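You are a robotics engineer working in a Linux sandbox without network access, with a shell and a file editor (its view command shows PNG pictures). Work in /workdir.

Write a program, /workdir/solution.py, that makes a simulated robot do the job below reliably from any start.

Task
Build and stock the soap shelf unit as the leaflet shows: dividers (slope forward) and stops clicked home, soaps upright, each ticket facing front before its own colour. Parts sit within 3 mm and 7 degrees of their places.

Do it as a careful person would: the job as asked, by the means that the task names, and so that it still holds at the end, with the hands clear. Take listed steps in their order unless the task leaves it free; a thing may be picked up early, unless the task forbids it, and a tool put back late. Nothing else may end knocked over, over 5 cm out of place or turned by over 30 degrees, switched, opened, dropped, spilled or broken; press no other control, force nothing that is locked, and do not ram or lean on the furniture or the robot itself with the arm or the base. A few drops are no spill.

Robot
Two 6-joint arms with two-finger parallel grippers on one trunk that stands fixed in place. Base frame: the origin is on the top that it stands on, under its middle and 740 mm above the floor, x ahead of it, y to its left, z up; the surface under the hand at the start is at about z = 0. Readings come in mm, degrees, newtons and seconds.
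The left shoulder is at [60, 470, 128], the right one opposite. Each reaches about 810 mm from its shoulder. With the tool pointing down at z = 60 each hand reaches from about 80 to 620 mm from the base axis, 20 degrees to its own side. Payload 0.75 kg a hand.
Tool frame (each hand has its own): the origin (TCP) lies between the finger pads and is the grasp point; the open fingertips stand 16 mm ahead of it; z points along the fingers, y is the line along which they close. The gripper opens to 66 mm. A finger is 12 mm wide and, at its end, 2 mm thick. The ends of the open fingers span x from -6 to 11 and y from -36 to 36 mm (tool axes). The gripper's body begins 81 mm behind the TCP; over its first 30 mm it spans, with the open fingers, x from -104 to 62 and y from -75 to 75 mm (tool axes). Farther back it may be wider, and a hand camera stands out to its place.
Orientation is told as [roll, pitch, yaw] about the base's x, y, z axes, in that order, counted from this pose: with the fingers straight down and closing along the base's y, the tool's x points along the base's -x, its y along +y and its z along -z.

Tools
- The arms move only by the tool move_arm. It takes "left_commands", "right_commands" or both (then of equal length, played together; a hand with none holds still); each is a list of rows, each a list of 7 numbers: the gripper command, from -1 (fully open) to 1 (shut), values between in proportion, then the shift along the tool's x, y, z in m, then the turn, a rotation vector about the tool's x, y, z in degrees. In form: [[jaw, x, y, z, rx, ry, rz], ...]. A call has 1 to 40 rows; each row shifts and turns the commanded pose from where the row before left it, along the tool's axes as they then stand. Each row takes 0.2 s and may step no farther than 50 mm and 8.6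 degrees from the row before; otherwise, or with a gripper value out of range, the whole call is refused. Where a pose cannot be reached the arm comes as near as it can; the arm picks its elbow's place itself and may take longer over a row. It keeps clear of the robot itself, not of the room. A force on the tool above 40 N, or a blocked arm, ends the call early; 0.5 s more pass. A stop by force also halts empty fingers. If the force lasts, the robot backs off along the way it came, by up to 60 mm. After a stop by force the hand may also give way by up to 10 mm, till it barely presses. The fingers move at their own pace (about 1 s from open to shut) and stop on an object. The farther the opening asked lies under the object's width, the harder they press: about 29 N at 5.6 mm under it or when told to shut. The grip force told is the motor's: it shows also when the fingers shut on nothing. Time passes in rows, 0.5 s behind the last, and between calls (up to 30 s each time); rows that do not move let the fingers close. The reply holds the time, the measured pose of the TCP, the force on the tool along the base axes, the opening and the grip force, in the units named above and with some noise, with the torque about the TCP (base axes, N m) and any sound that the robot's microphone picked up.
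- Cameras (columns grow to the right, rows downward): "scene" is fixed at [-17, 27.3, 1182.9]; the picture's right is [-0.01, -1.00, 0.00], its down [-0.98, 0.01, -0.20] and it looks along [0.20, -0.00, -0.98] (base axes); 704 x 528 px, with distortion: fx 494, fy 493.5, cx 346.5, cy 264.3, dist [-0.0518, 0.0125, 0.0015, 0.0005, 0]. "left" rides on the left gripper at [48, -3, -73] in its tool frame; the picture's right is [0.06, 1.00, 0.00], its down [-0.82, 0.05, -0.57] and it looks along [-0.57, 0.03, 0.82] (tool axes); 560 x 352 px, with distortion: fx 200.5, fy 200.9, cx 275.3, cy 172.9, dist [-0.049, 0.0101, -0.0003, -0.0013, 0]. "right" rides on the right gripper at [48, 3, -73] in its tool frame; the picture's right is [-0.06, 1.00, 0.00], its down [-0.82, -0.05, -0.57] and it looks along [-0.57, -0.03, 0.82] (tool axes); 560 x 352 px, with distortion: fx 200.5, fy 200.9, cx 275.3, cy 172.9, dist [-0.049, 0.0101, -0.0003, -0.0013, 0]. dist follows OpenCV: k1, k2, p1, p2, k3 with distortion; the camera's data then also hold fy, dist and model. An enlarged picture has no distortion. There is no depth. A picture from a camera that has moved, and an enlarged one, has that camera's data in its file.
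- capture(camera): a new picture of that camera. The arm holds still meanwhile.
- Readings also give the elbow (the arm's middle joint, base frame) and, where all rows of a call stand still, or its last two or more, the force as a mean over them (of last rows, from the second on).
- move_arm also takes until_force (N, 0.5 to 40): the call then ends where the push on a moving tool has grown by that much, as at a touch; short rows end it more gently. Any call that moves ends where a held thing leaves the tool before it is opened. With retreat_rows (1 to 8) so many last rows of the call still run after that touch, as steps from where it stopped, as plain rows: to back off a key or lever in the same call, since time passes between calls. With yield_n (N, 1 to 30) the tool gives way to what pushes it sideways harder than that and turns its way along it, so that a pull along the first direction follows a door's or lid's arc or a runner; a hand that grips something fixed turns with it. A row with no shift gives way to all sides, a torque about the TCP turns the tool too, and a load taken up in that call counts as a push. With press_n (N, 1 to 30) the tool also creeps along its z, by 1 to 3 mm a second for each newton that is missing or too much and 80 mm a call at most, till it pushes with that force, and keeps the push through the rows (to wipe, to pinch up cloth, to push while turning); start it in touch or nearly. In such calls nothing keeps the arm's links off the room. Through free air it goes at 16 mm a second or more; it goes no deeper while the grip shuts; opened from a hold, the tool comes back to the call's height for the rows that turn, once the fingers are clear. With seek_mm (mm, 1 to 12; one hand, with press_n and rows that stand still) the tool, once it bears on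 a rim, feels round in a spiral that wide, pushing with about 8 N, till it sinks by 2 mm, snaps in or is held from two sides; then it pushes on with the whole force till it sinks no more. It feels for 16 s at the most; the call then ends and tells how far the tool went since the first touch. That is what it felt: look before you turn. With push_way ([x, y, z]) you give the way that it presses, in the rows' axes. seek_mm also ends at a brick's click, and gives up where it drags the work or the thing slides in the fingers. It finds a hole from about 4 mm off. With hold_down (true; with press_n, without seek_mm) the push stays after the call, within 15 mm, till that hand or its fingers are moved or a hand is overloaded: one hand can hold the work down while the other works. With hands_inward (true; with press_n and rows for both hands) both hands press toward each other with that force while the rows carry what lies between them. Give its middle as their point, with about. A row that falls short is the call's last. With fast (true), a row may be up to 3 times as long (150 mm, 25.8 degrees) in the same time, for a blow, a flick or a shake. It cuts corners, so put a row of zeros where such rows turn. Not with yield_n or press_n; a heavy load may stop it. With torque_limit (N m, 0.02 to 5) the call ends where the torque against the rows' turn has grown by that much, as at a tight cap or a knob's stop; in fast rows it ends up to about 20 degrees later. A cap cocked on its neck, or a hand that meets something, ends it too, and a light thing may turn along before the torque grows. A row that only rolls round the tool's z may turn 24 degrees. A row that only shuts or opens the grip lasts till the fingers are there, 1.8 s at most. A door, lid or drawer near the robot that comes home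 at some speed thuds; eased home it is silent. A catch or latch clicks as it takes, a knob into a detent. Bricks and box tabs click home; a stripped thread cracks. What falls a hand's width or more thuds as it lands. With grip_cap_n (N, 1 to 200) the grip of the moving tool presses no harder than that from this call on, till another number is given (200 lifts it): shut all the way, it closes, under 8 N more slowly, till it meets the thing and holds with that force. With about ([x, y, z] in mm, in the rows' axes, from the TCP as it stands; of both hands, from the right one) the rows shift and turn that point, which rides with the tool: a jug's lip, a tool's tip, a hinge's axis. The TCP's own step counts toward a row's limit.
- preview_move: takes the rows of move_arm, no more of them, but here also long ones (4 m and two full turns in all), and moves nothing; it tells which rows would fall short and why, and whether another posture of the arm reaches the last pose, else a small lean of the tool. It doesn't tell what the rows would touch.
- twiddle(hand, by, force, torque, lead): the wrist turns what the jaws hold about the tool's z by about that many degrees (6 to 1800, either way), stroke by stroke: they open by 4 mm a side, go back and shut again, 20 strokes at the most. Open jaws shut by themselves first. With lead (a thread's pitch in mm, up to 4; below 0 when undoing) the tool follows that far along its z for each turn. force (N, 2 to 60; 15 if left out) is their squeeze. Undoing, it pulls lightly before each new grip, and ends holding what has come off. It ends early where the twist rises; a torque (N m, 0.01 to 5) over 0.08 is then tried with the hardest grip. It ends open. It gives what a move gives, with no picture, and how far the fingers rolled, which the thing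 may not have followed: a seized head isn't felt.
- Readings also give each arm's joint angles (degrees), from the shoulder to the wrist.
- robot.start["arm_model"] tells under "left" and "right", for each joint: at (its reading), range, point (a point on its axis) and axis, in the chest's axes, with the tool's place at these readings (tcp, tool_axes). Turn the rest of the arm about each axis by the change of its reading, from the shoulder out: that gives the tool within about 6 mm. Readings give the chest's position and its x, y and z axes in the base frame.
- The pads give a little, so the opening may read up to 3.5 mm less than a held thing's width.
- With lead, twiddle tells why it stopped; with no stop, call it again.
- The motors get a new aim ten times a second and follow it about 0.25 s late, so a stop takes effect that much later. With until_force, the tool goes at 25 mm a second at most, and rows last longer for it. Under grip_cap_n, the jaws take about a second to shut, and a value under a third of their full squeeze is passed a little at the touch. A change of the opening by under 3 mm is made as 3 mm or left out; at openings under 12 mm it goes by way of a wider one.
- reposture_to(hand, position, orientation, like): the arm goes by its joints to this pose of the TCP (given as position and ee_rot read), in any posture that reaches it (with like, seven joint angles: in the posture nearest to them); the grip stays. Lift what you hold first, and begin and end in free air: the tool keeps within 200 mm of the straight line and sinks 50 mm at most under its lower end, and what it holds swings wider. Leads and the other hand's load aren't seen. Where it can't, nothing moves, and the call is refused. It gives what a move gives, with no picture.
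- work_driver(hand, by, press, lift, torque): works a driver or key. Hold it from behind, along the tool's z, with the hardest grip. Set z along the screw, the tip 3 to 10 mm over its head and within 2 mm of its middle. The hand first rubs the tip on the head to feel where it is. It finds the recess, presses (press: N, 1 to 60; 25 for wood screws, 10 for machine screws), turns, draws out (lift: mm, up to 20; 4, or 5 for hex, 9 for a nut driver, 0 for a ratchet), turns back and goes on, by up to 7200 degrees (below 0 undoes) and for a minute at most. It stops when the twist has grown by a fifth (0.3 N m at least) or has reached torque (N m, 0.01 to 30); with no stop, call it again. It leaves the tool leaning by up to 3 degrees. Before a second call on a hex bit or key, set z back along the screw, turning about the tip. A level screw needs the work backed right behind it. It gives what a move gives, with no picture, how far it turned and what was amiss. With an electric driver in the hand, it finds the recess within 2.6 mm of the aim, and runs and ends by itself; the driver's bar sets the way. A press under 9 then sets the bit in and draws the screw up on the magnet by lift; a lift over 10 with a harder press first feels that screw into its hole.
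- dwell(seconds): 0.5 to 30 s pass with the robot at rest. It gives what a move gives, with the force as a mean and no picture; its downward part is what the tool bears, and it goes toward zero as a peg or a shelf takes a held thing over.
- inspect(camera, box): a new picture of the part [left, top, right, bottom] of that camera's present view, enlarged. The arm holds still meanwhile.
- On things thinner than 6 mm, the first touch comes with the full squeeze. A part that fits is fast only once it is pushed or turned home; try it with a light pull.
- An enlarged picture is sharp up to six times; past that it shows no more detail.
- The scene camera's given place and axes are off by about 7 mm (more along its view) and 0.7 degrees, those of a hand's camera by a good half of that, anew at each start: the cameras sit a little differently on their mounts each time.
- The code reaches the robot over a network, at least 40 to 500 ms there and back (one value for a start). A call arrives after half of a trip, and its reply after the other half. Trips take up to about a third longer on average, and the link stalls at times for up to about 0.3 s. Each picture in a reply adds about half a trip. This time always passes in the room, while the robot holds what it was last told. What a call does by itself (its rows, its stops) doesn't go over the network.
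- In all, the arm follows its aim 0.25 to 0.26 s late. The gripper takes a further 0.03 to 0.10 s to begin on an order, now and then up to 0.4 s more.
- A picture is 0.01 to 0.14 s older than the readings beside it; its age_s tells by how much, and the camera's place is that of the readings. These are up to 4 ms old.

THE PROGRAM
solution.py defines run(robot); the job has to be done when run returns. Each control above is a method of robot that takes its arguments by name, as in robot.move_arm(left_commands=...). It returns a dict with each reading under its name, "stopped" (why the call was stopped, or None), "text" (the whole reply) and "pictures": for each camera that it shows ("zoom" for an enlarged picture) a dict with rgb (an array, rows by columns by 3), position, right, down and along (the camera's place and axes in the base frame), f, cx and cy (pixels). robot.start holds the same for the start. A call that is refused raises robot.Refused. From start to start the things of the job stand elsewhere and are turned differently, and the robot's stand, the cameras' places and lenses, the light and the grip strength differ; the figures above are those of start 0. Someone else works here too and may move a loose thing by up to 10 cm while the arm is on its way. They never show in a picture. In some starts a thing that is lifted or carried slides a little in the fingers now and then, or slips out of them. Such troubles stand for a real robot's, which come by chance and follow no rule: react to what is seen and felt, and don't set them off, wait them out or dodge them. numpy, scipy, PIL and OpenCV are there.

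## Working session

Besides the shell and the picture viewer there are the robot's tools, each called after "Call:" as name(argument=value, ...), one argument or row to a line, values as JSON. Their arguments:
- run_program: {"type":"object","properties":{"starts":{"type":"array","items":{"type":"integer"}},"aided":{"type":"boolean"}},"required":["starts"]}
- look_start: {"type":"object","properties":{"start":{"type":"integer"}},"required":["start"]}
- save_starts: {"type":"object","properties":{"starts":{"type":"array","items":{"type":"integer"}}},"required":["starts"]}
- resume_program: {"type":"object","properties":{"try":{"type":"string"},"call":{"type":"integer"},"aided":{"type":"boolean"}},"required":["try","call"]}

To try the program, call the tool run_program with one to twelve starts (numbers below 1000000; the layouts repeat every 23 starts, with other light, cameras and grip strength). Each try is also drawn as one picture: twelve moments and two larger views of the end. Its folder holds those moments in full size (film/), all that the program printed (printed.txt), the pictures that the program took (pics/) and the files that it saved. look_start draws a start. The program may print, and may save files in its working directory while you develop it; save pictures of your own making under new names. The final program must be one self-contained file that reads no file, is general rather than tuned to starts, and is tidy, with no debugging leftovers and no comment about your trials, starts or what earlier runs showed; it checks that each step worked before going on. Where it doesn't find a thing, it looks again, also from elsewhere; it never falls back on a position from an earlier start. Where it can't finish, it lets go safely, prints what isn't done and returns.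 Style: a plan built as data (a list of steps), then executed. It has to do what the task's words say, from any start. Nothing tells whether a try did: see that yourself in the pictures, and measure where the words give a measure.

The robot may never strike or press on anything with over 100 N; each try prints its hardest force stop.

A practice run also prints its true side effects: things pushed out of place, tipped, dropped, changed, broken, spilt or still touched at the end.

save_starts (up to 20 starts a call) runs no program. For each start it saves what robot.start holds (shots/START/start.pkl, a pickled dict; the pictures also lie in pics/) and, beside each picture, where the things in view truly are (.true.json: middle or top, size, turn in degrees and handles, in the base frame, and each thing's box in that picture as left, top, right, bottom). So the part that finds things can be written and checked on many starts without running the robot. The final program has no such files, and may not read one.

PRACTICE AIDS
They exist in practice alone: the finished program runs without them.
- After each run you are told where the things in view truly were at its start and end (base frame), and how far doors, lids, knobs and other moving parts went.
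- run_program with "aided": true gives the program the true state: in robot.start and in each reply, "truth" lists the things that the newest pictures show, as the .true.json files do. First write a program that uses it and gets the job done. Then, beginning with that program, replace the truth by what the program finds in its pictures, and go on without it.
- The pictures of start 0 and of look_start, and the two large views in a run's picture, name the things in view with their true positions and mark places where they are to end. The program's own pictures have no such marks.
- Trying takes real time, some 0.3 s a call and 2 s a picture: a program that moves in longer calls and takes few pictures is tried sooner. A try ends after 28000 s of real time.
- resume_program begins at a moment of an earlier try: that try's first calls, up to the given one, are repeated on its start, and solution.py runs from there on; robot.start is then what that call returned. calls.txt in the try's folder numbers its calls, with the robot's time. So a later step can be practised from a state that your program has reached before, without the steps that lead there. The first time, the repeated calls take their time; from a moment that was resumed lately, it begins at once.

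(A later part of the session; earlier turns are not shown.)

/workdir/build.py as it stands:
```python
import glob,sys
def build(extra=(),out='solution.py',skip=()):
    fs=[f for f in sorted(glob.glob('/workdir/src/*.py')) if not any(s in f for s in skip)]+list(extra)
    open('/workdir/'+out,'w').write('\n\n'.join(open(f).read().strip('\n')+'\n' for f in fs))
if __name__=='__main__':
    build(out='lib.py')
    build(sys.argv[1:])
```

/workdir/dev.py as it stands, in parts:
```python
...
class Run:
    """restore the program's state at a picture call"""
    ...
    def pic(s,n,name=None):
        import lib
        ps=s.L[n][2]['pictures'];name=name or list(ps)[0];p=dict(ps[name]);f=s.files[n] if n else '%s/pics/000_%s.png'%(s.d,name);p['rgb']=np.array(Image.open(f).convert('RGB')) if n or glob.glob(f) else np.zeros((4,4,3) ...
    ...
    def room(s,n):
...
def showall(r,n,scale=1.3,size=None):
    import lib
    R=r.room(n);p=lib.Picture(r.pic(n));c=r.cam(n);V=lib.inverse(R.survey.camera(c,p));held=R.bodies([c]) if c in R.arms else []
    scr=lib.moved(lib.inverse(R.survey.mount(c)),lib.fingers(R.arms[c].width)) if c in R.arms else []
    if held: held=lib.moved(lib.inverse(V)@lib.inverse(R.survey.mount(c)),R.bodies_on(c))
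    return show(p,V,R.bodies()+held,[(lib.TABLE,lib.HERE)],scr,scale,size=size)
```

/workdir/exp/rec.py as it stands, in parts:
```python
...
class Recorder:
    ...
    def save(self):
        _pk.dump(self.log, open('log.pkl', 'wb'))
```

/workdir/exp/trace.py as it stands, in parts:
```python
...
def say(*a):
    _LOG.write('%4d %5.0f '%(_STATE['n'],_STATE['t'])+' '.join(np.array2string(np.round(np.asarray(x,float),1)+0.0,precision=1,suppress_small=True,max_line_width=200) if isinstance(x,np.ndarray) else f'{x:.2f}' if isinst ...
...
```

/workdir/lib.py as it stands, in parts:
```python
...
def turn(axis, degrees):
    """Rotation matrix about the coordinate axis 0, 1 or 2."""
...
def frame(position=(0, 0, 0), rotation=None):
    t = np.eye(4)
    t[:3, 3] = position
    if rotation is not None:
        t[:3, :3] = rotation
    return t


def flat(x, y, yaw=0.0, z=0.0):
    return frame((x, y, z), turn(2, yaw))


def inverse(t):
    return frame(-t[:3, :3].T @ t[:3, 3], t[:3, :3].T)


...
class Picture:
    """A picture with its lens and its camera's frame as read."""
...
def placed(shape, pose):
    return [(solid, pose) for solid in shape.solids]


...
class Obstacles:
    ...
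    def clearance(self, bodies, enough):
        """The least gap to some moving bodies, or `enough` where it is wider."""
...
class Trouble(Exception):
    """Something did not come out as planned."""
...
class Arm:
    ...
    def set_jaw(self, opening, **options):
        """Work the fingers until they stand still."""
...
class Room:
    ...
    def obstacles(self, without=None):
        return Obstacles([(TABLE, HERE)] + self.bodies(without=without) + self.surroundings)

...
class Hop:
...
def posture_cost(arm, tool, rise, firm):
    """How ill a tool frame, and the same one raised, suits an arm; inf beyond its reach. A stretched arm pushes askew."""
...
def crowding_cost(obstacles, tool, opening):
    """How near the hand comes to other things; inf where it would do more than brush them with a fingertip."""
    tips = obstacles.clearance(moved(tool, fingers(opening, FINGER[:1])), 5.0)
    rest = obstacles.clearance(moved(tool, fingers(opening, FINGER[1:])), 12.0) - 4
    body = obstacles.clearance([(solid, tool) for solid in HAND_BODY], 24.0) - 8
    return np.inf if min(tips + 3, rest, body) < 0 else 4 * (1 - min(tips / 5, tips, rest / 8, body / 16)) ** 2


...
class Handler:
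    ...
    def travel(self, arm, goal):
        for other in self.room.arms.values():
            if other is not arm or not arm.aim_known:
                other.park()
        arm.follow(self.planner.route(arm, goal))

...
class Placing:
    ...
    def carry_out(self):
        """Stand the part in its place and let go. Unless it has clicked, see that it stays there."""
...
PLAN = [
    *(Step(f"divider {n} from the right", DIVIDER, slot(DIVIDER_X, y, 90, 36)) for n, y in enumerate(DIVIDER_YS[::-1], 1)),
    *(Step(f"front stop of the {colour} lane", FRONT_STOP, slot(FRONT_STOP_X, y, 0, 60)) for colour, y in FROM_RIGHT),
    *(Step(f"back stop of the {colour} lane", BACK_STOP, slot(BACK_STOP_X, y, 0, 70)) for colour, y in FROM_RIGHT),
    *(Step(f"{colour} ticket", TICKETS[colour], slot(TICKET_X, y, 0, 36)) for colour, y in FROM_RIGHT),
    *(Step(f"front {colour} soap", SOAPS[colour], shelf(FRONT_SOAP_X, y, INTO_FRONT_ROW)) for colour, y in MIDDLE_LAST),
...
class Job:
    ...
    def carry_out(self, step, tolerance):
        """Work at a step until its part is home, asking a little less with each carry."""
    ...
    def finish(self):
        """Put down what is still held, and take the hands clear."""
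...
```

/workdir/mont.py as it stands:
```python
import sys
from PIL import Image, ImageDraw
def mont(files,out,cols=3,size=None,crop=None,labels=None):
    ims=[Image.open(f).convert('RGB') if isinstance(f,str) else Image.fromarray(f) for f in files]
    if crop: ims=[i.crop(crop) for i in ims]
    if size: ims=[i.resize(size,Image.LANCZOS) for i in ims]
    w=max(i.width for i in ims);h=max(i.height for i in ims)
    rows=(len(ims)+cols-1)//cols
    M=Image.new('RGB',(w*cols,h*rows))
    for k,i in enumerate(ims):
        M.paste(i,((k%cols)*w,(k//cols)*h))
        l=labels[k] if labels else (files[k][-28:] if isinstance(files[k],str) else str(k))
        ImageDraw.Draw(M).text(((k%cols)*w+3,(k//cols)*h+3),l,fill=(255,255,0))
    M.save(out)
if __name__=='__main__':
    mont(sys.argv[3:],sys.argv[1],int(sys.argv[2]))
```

```bash
cd /workdir; sed -n 595,630p runs/016_start4/log.txt; sed -n 700,735p runs/016_start4/log.txt; sed -n 560,600p runs/013_start0/log.txt; sed -n 515,522p runs/016_start4/calls.txt | cut -c1-200
```

```text
 503   721 STEP front orange soap
 505   728 soaps [('g', 239, -229, 145), ('g', 144, -47, 19), ('p', 400, -227, 118), ('p', 47, -215, 142), ('o', 424, -131, 70), ('o', 189, -371, 53)]
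 505   728 HOP right table [ 423.6 -130.8] -> base [-12. -64.] 54/17/-0 yaw 0 0.20
 506   735   travel [-0.5 -2.1  0.6 -0.2  0.3  0.2]
 507   735   part soap [-0.4 -2.5  0.4  0.   0.   0.9] 176 0.80 true-believed [ 2.4 -2.2  0. ] yaw 161.0 tilt 0
 508   736   go [ 1.6 -0.3 -1.1  0.1  0.   0.2]
 509   736   part soap [ 0.1 -0.2  0.2  0.  -0.1 -0.1] 198 0.83 true-believed [ 0.2 -1.   0. ] yaw 161.0 tilt 0
 509   736   settle 0 [ 1.2 -1.  -1.2  0.1  0.   0.1] -> [ 1.2 -1.  -1.2  0.1  0.   0.1]
 510   738   go [-0.7 -0.2 -2.2 -0.1  0.   0.1]
 511   738   part soap [ 0.1  0.  -0.1  0.  -0.1  0.1] 207 0.78 true-believed [-0.1 -1.   0. ] yaw 161.0 tilt 0
 512   739   settle 1 [-1.3 -1.  -2.2  0.   0.1  0.3] -> [-0.1  0.3 -1.8  0.  -0.2  0.2]
 515   743   jaw 0 53.60 8.60 [-0.5  0.3  0.4  0.  -0.2  0. ]
 516   745   go [ 0.8  0.9  4.   0.3 -0.3  0. ]
 516   745   held [ 0.4  0.  -1.8  0.  -0.1  0. ]
 517   750   travel [ 0.2 -0.8  0.8  0.   0.2  0.4]
 518   750   fit right base [-0.3 -0.7  0.4 -0.1 -0.2  0.1] 863 0.58
 519   750   hold 53.6 soap [ 0.1  1.7 -0.8  0.1 -0.2 -0.2] 127 0.38 true-believed [-0.8 -3.1  1.7] yaw 90.0 tilt 0
 520   753   go [ 0.   0.5  1.8  0.2 -0.1  0.1]
 521   753   fit right base [-0.4 -0.5  0.1  0.  -0.1  0. ] 832 0.59
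 522   753   hold 53.6 soap [ 1.5  1.4 -0.8 -0.1 -1.3  0.2] 117 0.51 true-believed [-0.8 -2.2  1.6] yaw 90.0 tilt 1
 524   756   settle 2 [-1.9 -0.9  2.7  0.4  1.2  0. ] -> [ 1.3  0.6  2.5  0.1 -0.3 -0.1]
 525   758   go [ 0.3 -0.6 -1.3 -0.1 -0.1 -0.1]
 526   758   fit right base [ 0.2 -0.3  0.5  0.  -0.2  0. ] 818 0.55
 527   760   go [-0.6 -0.9 -1.   0.  -0.2  0.1]
 528   760   fit right base [ 0.   0.   0.3  0.1 -0.2  0. ] 804 0.53
 529   762   go [-2.  -0.2 -1.9 -0.3  0.2  0.1]
 530   762   fit right base [-0.3 -0.1  0.1  0.1 -0.1  0. ] 829 0.51
 534   767   settle 4 [-2.6 -0.1 -1.9 -0.3  0.2  0.1] -> [-1.1  0.1 -1.3 -0.3 -0.4 -0.1]
 534   767   seat True (0, 0) 2.52
 536   769   jaw 59 58.80 0.00 [-0.2  0.1 -0.2 -0.2  0.1 -0.1]
 537   771   go [ 0.3 -1.2 -0.6 -0.2  0.3 -0.1]
 538   771   fit right base [-0.4  0.2  0.4  0.1  0.   0. ] 1188 0.56
 538   771   part soap [ 0.2 -1.2  0.5  0.  -0.1 -0.3] 136 0.95 true-believed [ 1.1 -2.2  0. ] yaw 90.0 tilt 0
 538   771   put [ 0.1 -1.2  0.   0.   0.  -0.3]
 538   771 STEP END front orange soap
 538   771 STEP front green soap
 600   858 STEP back orange soap
 602   864 soaps [('g', 239, -229, 145), ('p', 47, -215, 142), ('o', 189, -371, 53)]
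 602   864 HOP right table [ 189.2 -371.5] -> base [ 16.7 -64. ] 54/17/-0 yaw 0 0.41
 603   869   travel [ 0.6  0.5 -2.3 -0.1 -0.1  0. ]
 604   869   part soap [ 0.9 -0.4 -0.7  0.   0.  -0.2] 184 0.79 true-believed [ 1.8 -0.5  0. ] yaw 143.0 tilt 0
 605   870   go [ 0.4  0.7 -1.  -0.1 -0.1 -0.1]
 606   870   part soap [ 0.  -0.1 -0.9  0.   0.1  0. ] 204 0.83 true-believed [ 0.9 -1.1  0. ] yaw 143.0 tilt 0
 606   870   settle 0 [-0.2  0.  -0.9  0.  -0.1 -0.1] -> [-0.2  0.  -0.9  0.  -0.1 -0.1]
 607   872   go [ 1.5 -1.1 -0.1  0.  -0.1 -0.1]
 608   872   part soap [-0.2  0.2 -0.7  0.   0.   0.2] 210 0.68 true-believed [ 0.8 -1.   0. ] yaw 143.0 tilt 0
 609   874   settle 1 [ 0.7 -1.4  0.2  0.   0.   0.1] -> [ 0.4  0.   0.8  0.  -0.2  0.1]
 612   877   jaw 0 53.60 9.20 [-0.2  0.2 -0.2 -0.1  0.   0. ]
 613   879   go [ 0.1  0.2  0.9  0.2 -0.2  0.1]
 613   879   held [ 0.4  0.   0.8  0.  -0.1  0. ]
 614   884   travel [-1.  -0.5  0.8  0.1  0.   0.1]
 615   884   fit right base [-0.5 -0.1  0.2  0.   0.2  0. ] 618 0.57
 616   884   hold 53.6 soap [-0.6 -0.4 -0.4 -0.2  0.4  0.5] 175 0.56 true-believed [0.6 0.  0.3] yaw 90.0 tilt 0
 617   887   go [-1.  -0.8  1.7  0.  -0.1  0.1]
 618   887   fit right base [-0.3  0.1  0.2  0.  -0.1  0. ] 886 0.76
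 619   887   hold 53.6 soap [0. 0. 0. 0. 0. 0.] 0 0.00 true-believed [ 0.7 -0.6  0.7] yaw 89.0 tilt 0
 620   889   settle 1 [-1.4 -0.7  1.9 -0.1 -0.3  0.1] -> [-0.2 -0.5  1.6 -0.1 -0.6  0. ]
 621   891   go [-0.4  0.4 -0.3  0.  -0.1  0. ]
 622   891   fit right base [ 0.1  0.1  0.   0.1 -0.2 -0.1] 774 0.68
 623   893   go [ 0.3  0.1 -0.7  0.2 -0.1  0. ]
 624   893   fit right base [ 0.2  0.1  0.2  0.  -0.2  0. ] 682 0.79
 625   896   go [-0.1 -0.2 -0.9  0.1 -0.1  0.1]
 626   896   fit right base [ 0.1  0.1  0.1  0.1 -0.2 -0.1] 507 0.83
 626   896   settle 0 [-0.2 -0.2 -0.8  0.2 -0.3  0.1] -> [-0.2 -0.2 -0.8  0.2 -0.3  0.1]
 626   896   seat True (0, 0) 2.05
 628   898   jaw 59 58.80 0.00 [ 0.   0.   0.2  0.  -0.1 -0.1]
 629   900   go [-0.4 -0.6  0.3 -0.2  0.1  0. ]
 630   900   fit right base [ 0.   0.3  0.4  0.2 -0.1  0. ] 915 0.74
 630   900   part soap [-0.4 -0.4  0.5  0.   0.  -0.4] 103 0.86 true-believed [ 0.8 -1.1  0. ] yaw 90.0 tilt 0
 630   900   put [-0.3 -0.4  0.   0.   0.  -0.4]
 630   900 STEP END back orange soap
 630   900 STEP back green soap
 436   588   go [ 0.5 -1.9  1.2 -0.2 -0.1  0. ]
 437   588   part soap [ 0.  -0.1 -1.6  0.   0.3 -0.2] 188 0.81 true-believed [ 2.5 -1.5  0. ] yaw 115.0 tilt 0
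 438   589   settle 1 [ 0.6 -1.9  1.  -0.2 -0.1 -0.3] -> [ 0.3 -0.6  1.7  0.2  0.1  0.2]
 439   591   go [ 2.2 -1.7  1.3 -0.4  0.  -0.2]
 440   591   part soap [ 0.2 -0.1 -1.2  0.   0.1  0.2] 161 0.58 true-believed [ 2.5 -1.4  0. ] yaw 115.0 tilt 0
 441   593   settle 1 [ 2.2 -1.7  1.7 -0.3 -0.1  0. ] -> [ 0.8 -0.9  0.8  0.   0.4  0.1]
 444   597   jaw 0 53.70 8.70 [-1.2  0.5 -0.7  0.  -0.4  0. ]
 445   598   go [-0.7 -0.7 -0.6 -0.2  0.  -0.2]
 446   598   hold 53.7 soap [-2.3 -0.2 -0.1  0.   0.6 -0.1] 146 0.56 true-believed [ 1.  -3.   0.7] yaw 115.0 tilt 0
 446   598   held [-2.3 -0.2  0.7  0.   0.9 -0.1]
 447   602   !! stopped in row 9 (right hand): the held thing left the tool; the commanded pose is now the measured one thud []
 447   602 TROUBLE travel the right arm was stopped: stopped in row 9 (right hand): the held thing left the tool; the commanded pose is now the measured one
 447   602 RECOVER
 451   606   fit scene base [-1.5 -0.4  0.5  0.1  1.1  0. ] 1817 0.59
 452   606   fit scene rack [ 1.2  0.6 -0.3  0.  -0.2 -0.1] 450 1.00
 453   606 soaps [('g', 266, -370, -1), ('p', 181, -408, 23), ('o', 411, -508, 150), ('p', 410, -187, 176), ('o', 294, -470, 87)]
 453   606 ONWARD right -> base [-12.2  64. ]
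 454   614   travel [ 1.2 -1.1 -3.  -0.3  0.3  0.1]
 455   614   fit right base [ 0.2  0.1 -0.2  0.  -0.1  0. ] 1012 0.60
 455   614 TROUBLE check_hold a soap slipped out
 455   614 RECOVER
 457   617   jaw 12.00 12.00 0.20 [ 0.3 -0.5  2.4  0.3  0.2  0. ]
 460   621   fit scene base [-0.6  0.1  0.2  0.1  0.9  0. ] 1819 0.59
 461   621   fit scene rack [ 0.   0.  -0.4  0.  -0.2  0. ] 450 1.00
 462   621 soaps [('g', 266, -370, -1), ('p', 181, -408, 23), ('o', 411, -508, 150), ('p', 410, -187, 176), ('o', 294, -470, 87)]
 463   621 soaps [('g', 266, -370, -1), ('p', 181, -408, 23), ('o', 411, -508, 150), ('p', 410, -187, 176), ('o', 294, -470, 87)]
 463   621 HOP right table [ 265.7 -370.4] -> base [-12.2  64. ] 27/15/-0 yaw 90 0.26
 464   628   travel [-1.1  0.5  1.2  0.3 -0.2  0. ]
 465   628   part soap [-3.7  2.3 -1.3 -0.3  0.  -1.1] 126 1.00 true-believed [-0.7  0.4  0. ] yaw 88.0 tilt 0
 466   630   go [-1.3 -1.5  0.   0.1  0.1  0. ]
 467   630   part soap [ 0.1 -0.1 -1.4 -0.3  0.   0.1] 126 1.00 true-believed [ 3.  -1.9  0. ] yaw 88.0 tilt 0
 468   631   settle 1 [-1.1 -1.6 -0.1  0.1  0.2  0.1] -> [ 1.7 -0.1  0.2  0.4 -0.5  0.1]
 469   633   go [ 0.8  0.1 -0.5 -0.1  0.3 -0.3]
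 470   633   part soap [-0.5 -0.2 -1.1 -0.3  0.1 -0.3] 142 0.97 true-believed [ 2.9 -1.8  0. ] yaw 88.0 tilt 0
 470   633   settle 0 [ 0.4 -0.1 -0.2  0.   0.4 -0.6] -> [ 0.4 -0.1 -0.2  0.   0.4 -0.6]
 473   638   jaw 0 26.70 8.40 [ 0.4 -0.4  0.2  0.1 -0.1  0. ]
 474   640   go [-1.9 -0.6 -0.3  0.   0.1 -0.2]
 475   640   hold 26.7 soap [-0.4  0.4  0.4 -0.1  0.  -0.4] 115 0.99 true-believed [ 3.6 -1.5  1.9] yaw 89.0 tilt 0
 475   640   held [-0.4  0.2  0.2 -0.1  0.  -0.4]
 476   646   travel [ 0.  -0.7  2.7 -0.1 -0.1  0.1]
 477   646   fit right base [ 0.3  0.  -0.6 -0.1  0.1  0.1] 540 0.62
515 743.1 s move_arm
516 744.8 s move_arm
517 750.0 s move_arm
518 750.1 s capture
519 750.6 s inspect
520 753.2 s move_arm
521 753.4 s capture
522 753.9 s inspect
```

```bash
cd /workdir && cat > exp/drop1.py <<'E'
TILT,YAW,SPOT=40,0,(170,-210)
def body(job):
    R,H=job.room,job.handler;arm=next(a for a in R.arms.values() if a.load);part=arm.load
    hop=Hop(part,arm.side,arm.grip,PLAN[13].place,0,0)
    pose=flat(*SPOT,YAW,45)@frame((0,0,0),turn(1,TILT))
    H.travel(arm,pose@inverse(part.pose))
    arm.set_jaw(66);arm.opening=0
    job.trouble=Trouble('dropped');job.carry=hop,[('base',hop.goal),('table',flat(423.6,-130.8))]
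    try:
        for step in (PLAN[13],PLAN[16]):
            job.carry_out(step, job.AIMED)
    except Trouble as t: say('STOP',t)
    job.finish()
E
python3 mkresume.py 016_start4 518 exp/drop1.py
```

```text
(no output)
```

Call:
resume_program(
  try="016_start4",
  call=518,
  aided=true,
)

```text
start 4: the program ran to its end; ended at 863 s after 74 calls; force stops 0; side effects: none; picture: runs/020_start4/film.png
truly, at the start (base frame, mm): green price ticket middle [204.0, 184.0, 23.0], turned -84.0 degrees; green soap carton middle [148.0, -48.0, 42.0], turned -72.0 degrees; green soap carton middle [242.0, -231.0, 42.0], turned -126.0 degrees; pink price ticket middle [211.0, 120.0, 23.0], turned -84.0 degrees; pink soap carton middle [51.0, -216.0, 42.0], turned -129.0 degrees; pink soap carton middle [402.0, -229.0, 42.0], turned 28.0 degrees; orange price ticket middle [197.0, 248.0, 23.0], turned -84.0 degrees; orange soap carton middle [191.0, -372.0, 42.0], turned 143.0 degrees; orange soap carton middle [426.0, -133.0, 42.0], turned 161.0 degrees; divider middle [333.0, 198.0, 35.0], turned -174.0 degrees; divider middle [369.0, 201.0, 35.0], turned -174.0 degrees; divider middle [405.0, 205.0, 35.0], turned -174.0 degrees; divider middle [441.0, 209.0, 35.0], turned -174.0 degrees; front stop middle [237.0, 252.0, 23.0], turned -84.0 degrees; back stop middle [284.0, 257.0, 36.0], turned -84.0 degrees; front stop middle [244.0, 188.0, 23.0], turned -84.0 degrees
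truly, at the end (base frame, mm): green price ticket middle [226.0, 14.0, 26.0], turned -90.0 degrees; green soap carton middle [148.0, -48.0, 42.0], turned -72.0 degrees; green soap carton middle [242.0, -231.0, 42.0], turned -125.0 degrees; pink price ticket middle [226.0, -50.0, 26.0], turned -90.0 degrees; pink soap carton middle [51.0, -216.0, 42.0], turned -129.0 degrees; pink soap carton middle [402.0, -229.0, 42.0], turned 28.0 degrees; orange price ticket middle [226.0, -114.0, 26.0], turned -90.0 degrees; orange soap carton middle [271.0, -114.0, 60.0], turned 90.0 degrees; orange soap carton middle [299.0, -115.0, 60.0], turned 90.0 degrees; divider middle [292.0, -146.0, 38.0], turned -90.0 degrees; divider middle [292.0, -82.0, 38.0], turned -90.0 degrees; divider middle [292.0, -18.0, 38.0], turned -90.0 degrees; divider middle [292.0, 46.0, 38.0], turned -90.0 degrees; front stop middle [255.0, 14.0, 26.0], turned -90.0 degrees; back stop middle [323.0, 14.0, 39.0], turned -90.0 degrees; front stop middle [255.0, -50.0, 26.0], turned -90.0 degrees
```

```bash
cd /workdir; grep -v "  go \|  fit " runs/020_start4/log.txt | head -80
```

```text
   2   756   travel [ 0.7 -0.1 -0.6  0.1  0.   0.2]
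   3   758   jaw 66 65.60 0.00 [0.1 0.  0.1 0.  0.1 0. ]
   3   758 STEP front orange soap
   3   758 RECOVER
   4   763   jaw 0 0.00 0.00 [-0.1  0.  -0.1  0.   0.  -0.1]
   4   763 LOSE Sorange right [ 169.2 -209.8   45.7]
   5   764   jaw 12.00 12.00 0.10 [0. 0. 0. 0. 0. 0.]
  12   768   part soap [ 2.   0.4  1.4  0.   0.  -1.8] 284 0.73 0.70 true-believed [-1.3 -1.3  0. ] yaw 68.0 tilt 0
  12   768   part soap [-0.4 -1.1  2.2 -6.2  0.   0. ] 70 0.16 0.21 true-believed [-12.6   0.9  28.5] yaw 68.0 tilt 0
  12   768   part soap [ 1.1  2.  21.7 -0.1 -2.3 -0.1] 213 0.58 0.65 true-believed [-1.7 13.1 15. ] yaw 68.0 tilt 0
  12   768 soaps [('g', 239, -229, 145), ('g', 144, -47, 19), ('p', 400, -227, 118), ('p', 47, -215, 142), ('o', 189, -371, 53), ('o', 178, -217, 158)]
  13   777   travel [-0.2 -1.  -0.2 -0.2  0.   0.1]
  14   777   part soap [ 0.3  0.7 -0.8 -0.3 -0.2 -1.2] 7 0.09 0.11 
  14   777 NOT SHOWN 0.09 0.00
  14   777 SEEK False base
  16   782 soaps [('g', 239, -229, 145), ('g', 144, -47, 19), ('p', 400, -227, 118), ('p', 47, -215, 142), ('o', 189, -371, 53), ('o', 178, -217, 158)]
  16   782 HOP right table [ 189.2 -371.5] -> base [-12. -64.] 54/17/-0 yaw 0 0.39
  17   788   travel [ 1.6  0.5  0.1  0.1 -0.3  0.1]
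  18   788   part soap [ 1.1 -0.9 -0.1  0.   0.1 -0.1] 189 0.78 0.78 true-believed [ 1.8 -0.5  0. ] yaw 143.0 tilt 0
  20   789   part soap [ 0.1 -0.1 -0.3  0.   0.1 -0.2] 203 0.81 0.81 true-believed [ 0.4 -0.9  0. ] yaw 143.0 tilt 0
  20   789   settle 0 [ 0.1  0.1 -0.5  0.1 -0.2 -0.1] -> [ 0.1  0.1 -0.5  0.1 -0.2 -0.1]
  22   791   part soap [-0.1  0.2 -0.4  0.   0.  -0.1] 206 0.74 0.70 true-believed [ 0.2 -0.9  0. ] yaw 143.0 tilt 0
  23   792   settle 1 [-0.4 -1.2 -0.2  0.1 -0.2 -0.2] -> [ 0.8  0.  -0.2  0.2 -0.4  0.2]
  26   796   jaw 0 53.60 9.10 [-0.1  0.5  0.  -0.1  0.   0.1]
  27   798   held [ 0.8  0.  -0.2  0.  -0.4  0. ]
  28   802   travel [-0.7 -2.   0.3 -0.2 -0.1  0.2]
  30   802   hold 53.6 soap [ 0.   1.1 -0.3  0.1 -0.1 -0.6] 127 0.40  true-believed [ 0.3 -1.9  0.7] yaw 90.0 tilt 1
  33   805   hold 53.6 soap [-0.9 -0.1  0.4 -0.2  0.3 -0.1] 206 0.67 SLID true-believed [ 1.  -1.4  0.8] yaw 90.0 tilt 0
  33   805   settle 0 [-0.2 -0.4  2.2  0.2 -0.4  0.4] -> [-0.2 -0.4  2.2  0.2 -0.4  0.4]
  39   812   settle 0 [-0.1 -0.3 -0.7  0.  -0.1 -0.1] -> [-0.1 -0.3 -0.7  0.  -0.1 -0.1]
  40   814   seat True (0, 0) 1.75
  41   815   jaw 59 58.80 0.10 [-0.1  0.  -0.1  0.   0.   0. ]
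  43   817   part soap [0.1 0.1 0.4 0.  0.  0.1] 156 0.93 0.91 true-believed [ 1.3 -1.1  0. ] yaw 90.0 tilt 0
  43   817   put [0.1 0.1 0.  0.  0.  0.1]
  43   817 STEP END front orange soap
  43   817 STEP back orange soap
  45   822 soaps [('g', 239, -229, 145), ('g', 144, -47, 19), ('p', 400, -227, 118), ('p', 47, -215, 142), ('o', 178, -217, 158)]
  45   822 HOP right table [ 178.3 -217.3] -> base [ 16.7 -64. ] 54/17/-0 yaw 180 0.50
  46   828   travel [-2.2 -2.1 -1.6 -0.5  0.   0.1]
  47   828   part soap [ 0.6  0.6 -0.1  0.  -0.1 -0.6] 170 0.75 0.77 true-believed [ 0.7 -1.7  0. ] yaw 68.0 tilt 0
  49   829   part soap [ 0.  -0.2 -0.3  0.  -0.1 -0.1] 199 0.79 0.78 true-believed [ 1.4 -1.3  0. ] yaw 68.0 tilt 0
  49   829   settle 0 [-0.7 -0.7 -2.5 -0.4 -0.1  0. ] -> [-0.7 -0.7 -2.5 -0.4 -0.1  0. ]
  51   831   part soap [-0.1  0.4 -0.5  0.  -0.1  0. ] 212 0.64 0.64 true-believed [ 1.3 -1.5  0. ] yaw 68.0 tilt 0
  51   831   settle 0 [ 0.5 -0.1  0.2 -0.4 -0.1  0.1] -> [ 0.5 -0.1  0.2 -0.4 -0.1  0.1]
  54   835   jaw 0 53.60 9.70 [-0.4 -0.1  0.  -0.1  0.1 -0.1]
  55   837   held [-1.3  0.   0.7  0.   0.2  0. ]
  56   841   travel [-0.3 -0.8 -0.2  0.   0.2  0. ]
  58   841   hold 53.6 soap [0.1 0.  0.  0.1 0.1 0.5] 233 0.69  true-believed [ 1.3 -0.8  0.1] yaw 90.0 tilt 0
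  62   846   settle 2 [ 0.2 -0.9  3.4  0.6 -0.5  0.1] -> [ 1.   0.4  1.2  0.7 -0.5  0. ]
  69   854   settle 1 [ 0.9 -1.2 -1.4 -0.2 -0.1 -0.1] -> [ 0.4 -0.5 -0.7  0.1  0.3 -0.1]
  70   855   seat True (0, 0) 1.86
  71   856   jaw 59 58.80 0.00 [ 0.1  0.4 -0.2 -0.1  0.  -0.1]
  73   858   part soap [0.5 0.4 0.4 0.  0.  0.2] 105 0.88 0.82 true-believed [ 1.  -2.1  0. ] yaw 90.0 tilt 0
  73   858   put [  -0.4   -0.4    0.     0.     0.  -179.8]
  73   858 STEP END back orange soap
  74   863 END real 102 cpu 12
```

```bash
cd /workdir && cat > exp/drop1.py <<'E'
def body(job):
    R,H=job.room,job.handler;arm=next(a for a in R.arms.values() if a.load);part=arm.load
    hop=Hop(part,arm.side,arm.grip,PLAN[13].place,0,0)
    pose=flat(340,-330,25,30)@frame((0,0,0),turn(1,-55))
    say('posture',float(posture_cost(arm,pose@inverse(part.pose),40,False)),float(crowding_cost(R.obstacles(),pose@inverse(part.pose),66)))
    H.travel(arm,pose@inverse(part.pose))
    arm.set_jaw(66);arm.opening=0
    job.trouble=Trouble('dropped');job.carry=hop,[('base',hop.goal),('table',flat(423.6,-130.8))]
    try:
        for step in (PLAN[13],PLAN[16]):
            job.carry_out(step, job.AIMED)
    except Trouble as t: say('STOP',t)
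    job.finish()
E
cat > /tmp/q1.py <<'E'
import sys; sys.path.insert(0,'/workdir')
from dev import *; from lib import *
r=Run('016_start4');R=r.room(518);arm=R.arms['right'];part=arm.load
for xy in [(340,-330),(330,-400),(380,-380),(400,-330)]:
  for yaw,ax,t in [(25,1,-55),(0,1,-55),(90,0,-50),(-90,0,50),(70,0,-50),(90,0,50)]:
    pose=flat(*xy,yaw,30)@frame((0,0,0),turn(ax,t));tool=pose@inverse(part.pose)
    print(xy,yaw,ax,t,round(posture_cost(arm,tool,40,False),1),round(crowding_cost(R.obstacles(),tool,66),1),round(R.obstacles().clearance(placed(part.shape,pose),40),1))
E
python3 /tmp/q1.py
```

```text
(340, -330) 25 1 -55 inf inf 19.2
(340, -330) 0 1 -55 1.6 inf 19.2
(340, -330) 90 0 -50 0.6 inf 9.7
(340, -330) -90 0 50 1.6 inf 9.7
(340, -330) 70 0 -50 0.1 inf 9.7
(340, -330) 90 0 50 1.5 inf 9.7
(330, -400) 25 1 -55 inf inf 19.2
(330, -400) 0 1 -55 inf inf 19.2
(330, -400) 90 0 -50 1.3 inf 9.7
(330, -400) -90 0 50 inf inf 9.7
(330, -400) 70 0 -50 0.6 inf 9.7
(330, -400) 90 0 50 1.3 0.0 9.7
(380, -380) 25 1 -55 inf inf 19.2
(380, -380) 0 1 -55 1.8 inf 19.2
(380, -380) 90 0 -50 1.0 inf 9.7
(380, -380) -90 0 50 2.1 inf 9.7
(380, -380) 70 0 -50 0.1 inf 9.7
(380, -380) 90 0 50 inf inf 9.7
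(400, -330) 25 1 -55 inf inf 19.2
(400, -330) 0 1 -55 1.2 inf 19.2
(400, -330) 90 0 -50 0.7 inf 9.7
(400, -330) -90 0 50 1.7 inf 9.7
(400, -330) 70 0 -50 0.1 inf 9.7
(400, -330) 90 0 50 inf inf 9.7
```

```bash
cd /workdir && cat > /tmp/q1.py <<'E'
import sys; sys.path.insert(0,'/workdir')
from dev import *; from lib import *
r=Run('016_start4');R=r.room(518);arm=R.arms['right'];part=arm.load
for xy in [(340,-330),(330,-400),(380,-380),(300,-420)]:
  for yaw,ax,t in [(0,1,-50),(0,1,50),(180,1,-50),(180,1,50),(90,1,50),(90,1,-50),(-90,1,50),(-90,1,-50)]:
    pose=flat(*xy,yaw,22)@frame((0,0,0),turn(ax,t));tool=pose@inverse(part.pose)
    a,b=round(posture_cost(arm,tool,40,False),1),round(crowding_cost(R.obstacles(),tool,66),1)
    if a+b<9:print(xy,yaw,ax,t,a,b,round(R.obstacles().clearance(placed(part.shape,pose),40),1))
E
python3 /tmp/q1.py
```

```text
(340, -330) 90 1 -50 0.8 0.0 11.9
(340, -330) -90 1 50 0.1 0.0 11.9
(330, -400) 0 1 50 1.0 0.0 11.9
(330, -400) 90 1 -50 0.8 0.0 11.9
(330, -400) -90 1 50 0.1 0.0 11.9
(380, -380) 90 1 -50 0.8 0.0 11.9
(380, -380) -90 1 50 0.1 0.0 11.9
(300, -420) 0 1 50 0.7 0.0 11.9
(300, -420) 90 1 -50 0.9 0.0 11.9
(300, -420) -90 1 50 0.1 0.0 11.9
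```

```bash
cd /workdir && sed -i 's/pose=flat(340,-330,25,30)@frame((0,0,0),turn(1,-55))/pose=flat(340,-330,-90,20)@frame((0,0,0),turn(1,50))/' exp/drop1.py && python3 mkresume.py 016_start4 518 exp/drop1.py
```

```text
(no output)
```

Call:
resume_program(
  try="016_start4",
  call=518,
  aided=true,
)

```text
start 4: the program ran to its end; ended at 970 s after 136 calls; force stops 0; side effects: none; picture: runs/021_start4/film.png
truly, at the start (base frame, mm): green price ticket middle [204.0, 184.0, 23.0], turned -84.0 degrees; green soap carton middle [148.0, -48.0, 42.0], turned -72.0 degrees; green soap carton middle [242.0, -231.0, 42.0], turned -126.0 degrees; pink price ticket middle [211.0, 120.0, 23.0], turned -84.0 degrees; pink soap carton middle [51.0, -216.0, 42.0], turned -129.0 degrees; pink soap carton middle [402.0, -229.0, 42.0], turned 28.0 degrees; orange price ticket middle [197.0, 248.0, 23.0], turned -84.0 degrees; orange soap carton middle [191.0, -372.0, 42.0], turned 143.0 degrees; orange soap carton middle [426.0, -133.0, 42.0], turned 161.0 degrees; divider middle [333.0, 198.0, 35.0], turned -174.0 degrees; divider middle [369.0, 201.0, 35.0], turned -174.0 degrees; divider middle [405.0, 205.0, 35.0], turned -174.0 degrees; divider middle [441.0, 209.0, 35.0], turned -174.0 degrees; front stop middle [237.0, 252.0, 23.0], turned -84.0 degrees; back stop middle [284.0, 257.0, 36.0], turned -84.0 degrees; front stop middle [244.0, 188.0, 23.0], turned -84.0 degrees
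truly, at the end (base frame, mm): green price ticket middle [226.0, 14.0, 26.0], turned -90.0 degrees; green soap carton middle [148.0, -48.0, 42.0], turned -72.0 degrees; green soap carton middle [242.0, -231.0, 42.0], turned -126.0 degrees; pink price ticket middle [226.0, -50.0, 26.0], turned -90.0 degrees; pink soap carton middle [51.0, -216.0, 42.0], turned -129.0 degrees; pink soap carton middle [402.0, -229.0, 42.0], turned 28.0 degrees; orange price ticket middle [226.0, -114.0, 26.0], turned -90.0 degrees; orange soap carton middle [271.0, -113.0, 60.0], turned 90.0 degrees; orange soap carton middle [299.0, -114.0, 60.0], turned -91.0 degrees; divider middle [292.0, -146.0, 38.0], turned -90.0 degrees; divider middle [292.0, -82.0, 38.0], turned -90.0 degrees; divider middle [292.0, -18.0, 38.0], turned -90.0 degrees; divider middle [292.0, 46.0, 38.0], turned -90.0 degrees; front stop middle [255.0, 14.0, 26.0], turned -90.0 degrees; back stop middle [323.0, 14.0, 39.0], turned -90.0 degrees; front stop middle [255.0, -50.0, 26.0], turned -90.0 degrees
```

```bash
cd /workdir; grep -v "  go \|  fit " runs/021_start4/log.txt | head -120
```

```text
   0   750 posture 0.09 0.00
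   2   758   travel [ 2.5  1.5  0.2  0.  -0.2  0.1]
   3   760   jaw 66 65.60 0.10 [ 0.  -0.1  0.   0.   0.   0. ]
   3   760 STEP front orange soap
   3   760 RECOVER
   4   765   jaw 0 0.00 0.10 [ 0.2 -0.1  0.1  0.1  0.  -0.1]
   4   765 LOSE Sorange right [ 337.2 -331.3   19.9]
   5   766   jaw 12.00 12.00 0.00 [ 0.2  0.3  0.1 -0.1  0.1  0.1]
  12   771   part soap [ -2.    6.9   0.6   0.    0.  -15. ] 81 0.21 0.15 true-believed [ 10.1  -3.7 -28. ] yaw 2.0 tilt 90
  12   771   part soap [ 1.  -2.4  0.  -1.8  0.1  0. ] 437 0.83 0.79 true-believed [-1.9  0.   0.5] yaw 2.0 tilt 90
  12   771   part soap [-10.1  -0.4  -7.5   0.   12.8   0. ] 63 0.16 0.15 true-believed [  1.8  -2.5 -13. ] yaw 2.0 tilt 90
  12   771 soaps [('g', 239, -229, 145), ('g', 144, -47, 19), ('p', 400, -227, 118), ('p', 47, -215, 142), ('o', 189, -371, 53), ('o', 332, -337, 'lies [[-1.0, 0.0, 0.0], [0.0, 0.0, 0.0]]')]
  13   780   travel [-0.2 -1.1  0.5  0.3 -0.2  0. ]
  14   780   part soap [0.6 0.1 0.4 4.7 1.  0.5] 7 0.07 0.12 
  14   780 NOT SHOWN 0.07 0.00
  14   780 SEEK False base
  16   785 soaps [('g', 239, -229, 145), ('g', 144, -47, 19), ('p', 400, -227, 118), ('p', 47, -215, 142), ('o', 189, -371, 53), ('o', 332, -337, 'lies [[-1.0, 0.0, 0.0], [0.0, 0.0, 0.0]]')]
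  16   785 HOP right table [ 189.2 -371.5] -> base [-12. -64.] 54/17/-0 yaw 0 0.39
  17   790   travel [ 2.   1.   0.4 -0.1  0.   0. ]
  18   790   part soap [ 1.1 -1.1 -0.3  0.   0.1 -0.1] 191 0.77 0.76 true-believed [ 1.8 -0.5  0. ] yaw 143.0 tilt 0
  20   792   part soap [ 0.2  0.2 -1.   0.   0.1 -0.2] 203 0.81 0.80 true-believed [ 0.2 -0.8  0. ] yaw 143.0 tilt 0
  20   792   settle 0 [ 0.1 -0.4 -0.6  0.   0.  -0.1] -> [ 0.1 -0.4 -0.6  0.   0.  -0.1]
  22   793   part soap [-0.1 -0.2 -0.5  0.   0.   0. ] 211 0.69 0.68 true-believed [ 0.1 -1.1  0. ] yaw 143.0 tilt 0
  23   794   settle 1 [ 0.2 -1.4  0.1  0.   0.  -0.1] -> [ 0.9 -0.7  0.3  0.  -0.1 -0.1]
  26   798   jaw 0 53.60 9.70 [ 0.2  0.3  0.1  0.  -0.1  0. ]
  27   800   held [0.  0.  0.4 0.  0.  0. ]
  28   805   travel [-1.1 -1.6 -0.4  0.   0.   0. ]
  30   805   hold 53.6 soap [-0.3  1.   0.1  0.5 -0.2 -0.7] 160 0.49  true-believed [ 0.3 -1.4  0.6] yaw 90.0 tilt 0
  33   808   hold 53.6 soap [-0.3 -0.5 -0.4 -0.2  0.1 -0.3] 142 0.44  true-believed [ 0.5 -0.4  0.8] yaw 90.0 tilt 0
  33   808   settle 0 [ 0.1 -0.7  2.3  0.1 -0.2  0.1] -> [ 0.1 -0.7  2.3  0.1 -0.2  0.1]
  39   816   settle 0 [-0.5 -0.5 -1.  -0.2  0.   0.1] -> [-0.5 -0.5 -1.  -0.2  0.   0.1]
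  40   817   seat True (0, 0) 2.00
  41   818   jaw 59 58.80 0.10 [ 0.   0.  -0.1  0.   0.   0. ]
  43   820   part soap [ 0.1  1.   0.9  0.  -0.1 -0.6] 158 0.92 0.89 true-believed [ 1.1 -0.1  0. ] yaw 89.0 tilt 0
  43   820   put [ 0.1  1.   0.   0.   0.  -0.6]
  43   820 STEP END front orange soap
  43   820 STEP back orange soap
  45   825 soaps [('g', 239, -229, 145), ('g', 144, -47, 19), ('p', 400, -227, 118), ('p', 47, -215, 142), ('o', 332, -337, 'lies [[-1.0, 0.0, 0.0], [0.0, 0.0, 0.0]]')]
  45   825 HOP right table [ 332.5 -337.1] -> table [135.  60.] 54/33/50 yaw 0 34.10
  46   833   travel [ 1.3 -0.5  0.   0.   0.2  0. ]
  47   833   part soap [-1.3 -1.4 15.1 -0.3  0.   0. ] 204 0.55 0.60 true-believed [-0.8  0.   0.5] yaw 2.0 tilt 90
  47   833 NOT SHOWN 0.55 0.51
  47   833 LOSE Sorange table [ 332.5 -337.1   13.5]
  47   833 TROUBLE take a soap is not where it was
  47   833 RECOVER
  54   838   part soap [ -2.5   4.1   0.8   0.    0.  -15.2] 82 0.21 0.15 true-believed [ 13.5  -3.3 -28. ] yaw 2.0 tilt 90
  54   838   part soap [ 1.2 -2.3  0.1 -1.7  0.1  0. ] 439 0.83 0.79 true-believed [-1.4  0.1  0.5] yaw 2.0 tilt 90
  54   838   part soap [-9.2 -0.9 -7.2  0.  12.4  0. ] 66 0.17 0.15 true-believed [  2.3  -2.4 -13. ] yaw 2.0 tilt 90
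  54   838 soaps [('g', 239, -229, 145), ('g', 144, -47, 19), ('p', 400, -227, 118), ('p', 47, -215, 142), ('o', 332, -337, 'lies [[-1.0, 0.0, 0.0], [0.0, 0.0, 0.0]]')]
  54   838 SEEK False table
  55   838 soaps [('g', 239, -229, 145), ('g', 144, -47, 19), ('p', 400, -227, 118), ('p', 47, -215, 142), ('o', 332, -337, 'lies [[-1.0, 0.0, 0.0], [0.0, 0.0, 0.0]]')]
  55   838 HOP right table [ 332.1 -337.2] -> table [135.  60.] 54/33/50 yaw 0 37.14
  56   849   travel [-0.3 -0.7 -0.7  0.   0.1  0.3]
  57   849   part soap [-1.3 -1.2 14.8 -0.3  0.   0. ] 223 0.60 0.63 true-believed [-0.4  0.2  0.5] yaw 2.0 tilt 90
  57   849 NOT SHOWN 0.60 0.51
  57   849 LOSE Sorange table [ 332.1 -337.2   13.5]
  57   849 TROUBLE take a soap is not where it was
  57   849 RECOVER
  64   854   part soap [ -2.5   4.1   0.9   0.    0.  -15.3] 81 0.20 0.15 true-believed [ 13.6  -3.4 -28. ] yaw 2.0 tilt 90
  64   854   part soap [ 1.3 -2.3  0.1 -1.7  0.1  0. ] 438 0.83 0.79 true-believed [-1.4  0.1  0.5] yaw 2.0 tilt 90
  64   854   part soap [-9.6 -0.5 -7.3  0.  12.4  0. ] 68 0.17 0.16 true-believed [  2.3  -2.4 -13. ] yaw 2.0 tilt 90
  64   854 soaps [('g', 239, -229, 145), ('g', 144, -47, 19), ('p', 400, -227, 118), ('p', 47, -215, 142), ('o', 332, -337, 'lies [[-1.0, 0.0, 0.0], [0.0, 0.0, 0.0]]')]
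  64   854 SEEK False table
  65   854 soaps [('g', 239, -229, 145), ('g', 144, -47, 19), ('p', 400, -227, 118), ('p', 47, -215, 142), ('o', 332, -337, 'lies [[-1.0, 0.0, 0.0], [0.0, 0.0, 0.0]]')]
  65   854 HOP right table [ 332.1 -337.2] -> table [135.  60.] 54/33/50 yaw 0 40.15
  66   865   travel [-0.4  0.4  0.   0.1  0.   0.1]
  67   865   part soap [-1.2 -0.8 14.9 -0.4  0.   0. ] 204 0.55 0.60 true-believed [-0.4  0.2  0.5] yaw 2.0 tilt 90
  67   865 NOT SHOWN 0.55 0.51
  67   865 LOSE Sorange table [ 332.1 -337.2   13.5]
  67   865 TROUBLE take a soap is not where it was
  67   865 RECOVER
  74   870   part soap [ -2.5   4.2   0.9   0.    0.  -15.3] 81 0.20 0.15 true-believed [ 13.6  -3.4 -28. ] yaw 2.0 tilt 90
  74   870   part soap [ 1.4 -2.3  0.1 -1.7  0.1  0. ] 439 0.83 0.79 true-believed [-1.4  0.1  0.5] yaw 2.0 tilt 90
  74   870   part soap [-9.6 -0.8 -7.3  0.  12.5  0. ] 66 0.17 0.15 true-believed [  2.3  -2.4 -13. ] yaw 2.0 tilt 90
  74   870 soaps [('g', 239, -229, 145), ('g', 144, -47, 19), ('p', 400, -227, 118), ('p', 47, -215, 142), ('o', 332, -337, 'lies [[-1.0, 0.0, 0.0], [0.0, 0.0, 0.0]]')]
  74   870 SEEK False table
  75   870 soaps [('g', 239, -229, 145), ('g', 144, -47, 19), ('p', 400, -227, 118), ('p', 47, -215, 142), ('o', 332, -337, 'lies [[-1.0, 0.0, 0.0], [0.0, 0.0, 0.0]]')]
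  75   870 HOP right table [ 332.1 -337.2] -> table [135.  60.] 54/33/50 yaw 0 43.14
  76   881   travel [ 0.7 -0.1  0.  -0.1  0.1  0. ]
  77   881   part soap [-0.8  0.1 -1.6  0.8  0.   0. ] 176 0.47 0.40 true-believed [-0.4  0.2  0.5] yaw 2.0 tilt 90
  79   882   part soap [-0.4 -1.3  0.2 -1.   0.   0. ] 158 0.42 0.27 true-believed [ 0.1 -1.4  0.5] yaw 2.0 tilt 90
  79   882   settle 0 [ 0.2  0.3 -0.4  0.1  0.   1.2] -> [ 0.2  0.3 -0.4  0.1  0.   1.2]
  81   884   part soap [-0.4  0.5  0.1  0.1  0.   0. ] 139 0.46 0.34 true-believed [ 0.7 -1.2  0.5] yaw 2.0 tilt 90
  83   886   settle 2 [ 1.7 -1.   0.9 -0.1  0.3 -0.3] -> [-0.4 -0.1  0.4 -0.3  0.3  0.2]
  86   890   jaw 0 53.60 9.30 [ 0.1  0.2  0.1  0.   0.1 -0.1]
  87   892   held [-0.3  0.   0.2  0.  -0.2  0. ]
  89   903   travel [-1.4 -3.2 -0.2 -0.3  0.4  0.1]
  91   903   hold 53.6 soap [-0.2  0.4  0.6  0.3  0.2 -0.1] 190 0.62  true-believed [ 1.7 -1.7  0.1] yaw -90.0 tilt 0
  94   905   hold 53.6 soap [0.  0.  0.  0.  0.1 0.1] 208 0.69  true-believed [ 1.7 -1.6 -1. ] yaw -91.0 tilt 1
  95   907   settle 1 [-0.8 -3.9 -2.  -0.4  0.7  0.2] -> [-0.6 -0.4 -2.7  0.2  0.4  0.1]
  99   910   settle 2 [-0.2 -2.9 -3.5 -0.1  0.5  0.4] -> [-0.8 -0.9 -1.8  0.1  0.5  0.1]
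 100   911   seat True (0, 0) 3.52
 101   913   jaw 66.00 65.60 0.10 [0.4 0.1 0.  0.  0.1 0.1]
 103   916   part soap [-0.5 -3.9 -0.1  0.   0.  -1.3] 114 0.95 0.97 true-believed [3. 3. 0.] yaw -91.0 tilt 0
 103   916   put [  0.5   3.9   0.    0.    0.  178.7]
 105   924 soaps [('g', 239, -229, 145), ('g', 144, -47, 19), ('p', 400, -227, 118), ('p', 47, -215, 142), ('o', 136, 64, 179)]
 105   924 HOP right table [135.5  63.9] -> base [ 16.7 -64. ] 54/17/-0 yaw 180 0.49
 106   932   travel [-1.6 -3.1 -2.3 -0.3  0.3  0.1]
 107   932   part soap [-0.5  0.6 -0.1  0.  -0.1  0. ] 181 0.79 0.80 true-believed [ 2.5 -0.9  0. ] yaw -91.0 tilt 0
 109   934   part soap [ 0.1 -0.2  0.2  0.  -0.1  0. ] 205 0.80 0.81 true-believed [ 1.9 -0.4  0. ] yaw -91.0 tilt 0
 110   935   settle 1 [-1.  -3.5  0.  -0.3  0.2  0.2] -> [-0.4 -0.8 -3.3  0.3 -0.2  0.1]
 112   937   part soap [ 0.   1.1 -0.3  0.  -0.1 -0.1] 209 0.73 0.69 true-believed [ 2.  -0.5  0. ] yaw -91.0 tilt 0
 114   940   settle 2 [-2.1 -2.1 -2.4 -0.3  0.1  0.1] -> [ 0.  -0.3 -1.4  0.2 -0.3  0. ]
 117   943   jaw 0 53.60 8.70 [-0.5  0.2 -0.5 -0.1  0.   0. ]
 118   945   held [-0.3  0.  -1.8  0.   0.3  0. ]
 119   950   travel [1.4 1.2 0.7 0.  0.  0. ]
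 121   950   hold 53.6 soap [ 0.4 -0.5 -0.1 -0.1 -0.1 -0.1] 221 0.81  true-believed [ 0.5 -1.5  0.9] yaw -90.0 tilt 0
 124   954   settle 1 [-1.7  1.1  1.2  0.2 -0.4  0.2] -> [-0.4  0.2  1.3  0.2 -0.3  0. ]
 131   961   settle 1 [ 0.6  0.8 -1.3  0.  -0.2  0.1] -> [ 0.4 -0.1 -1.  -0.1  0.   0.1]
 132   962   seat True (0, 0) 2.12
 133   963   jaw 59 58.80 0.00 [ 0.  -0.1 -0.1  0.   0.   0. ]
 135   965   part soap [ 0.2 -0.2  0.7  0.   0.  -0.4] 105 0.88 0.71 true-believed [ 0.8 -1.1  0. ] yaw -91.0 tilt 0
 135   965   put [ -0.2   0.3   0.    0.    0.  179.6]
 135   965 STEP END back orange soap
 136   970 END real 228 cpu 30
```

```bash
cd /workdir && cat > /tmp/q2.py <<'E'
import sys; sys.path.insert(0,'/workdir')
from dev import *; from lib import *
r=Run('021_start4')
ims=[]
for n in (47,77,79,81):
    p=Picture(r.pic(n));im=showall(r,n,2.0);raw=cv2.resize(p.rgb,None,fx=2,fy=2,interpolation=cv2.INTER_CUBIC)
    ims.append(np.hstack([raw[100:560,330:800],im[100:560,330:800]]))
Image.fromarray(np.vstack([np.hstack(ims[:2]),np.hstack(ims[2:])])).save('m1.png')
E
python3 /tmp/q2.py
```

```text
(no output)
```

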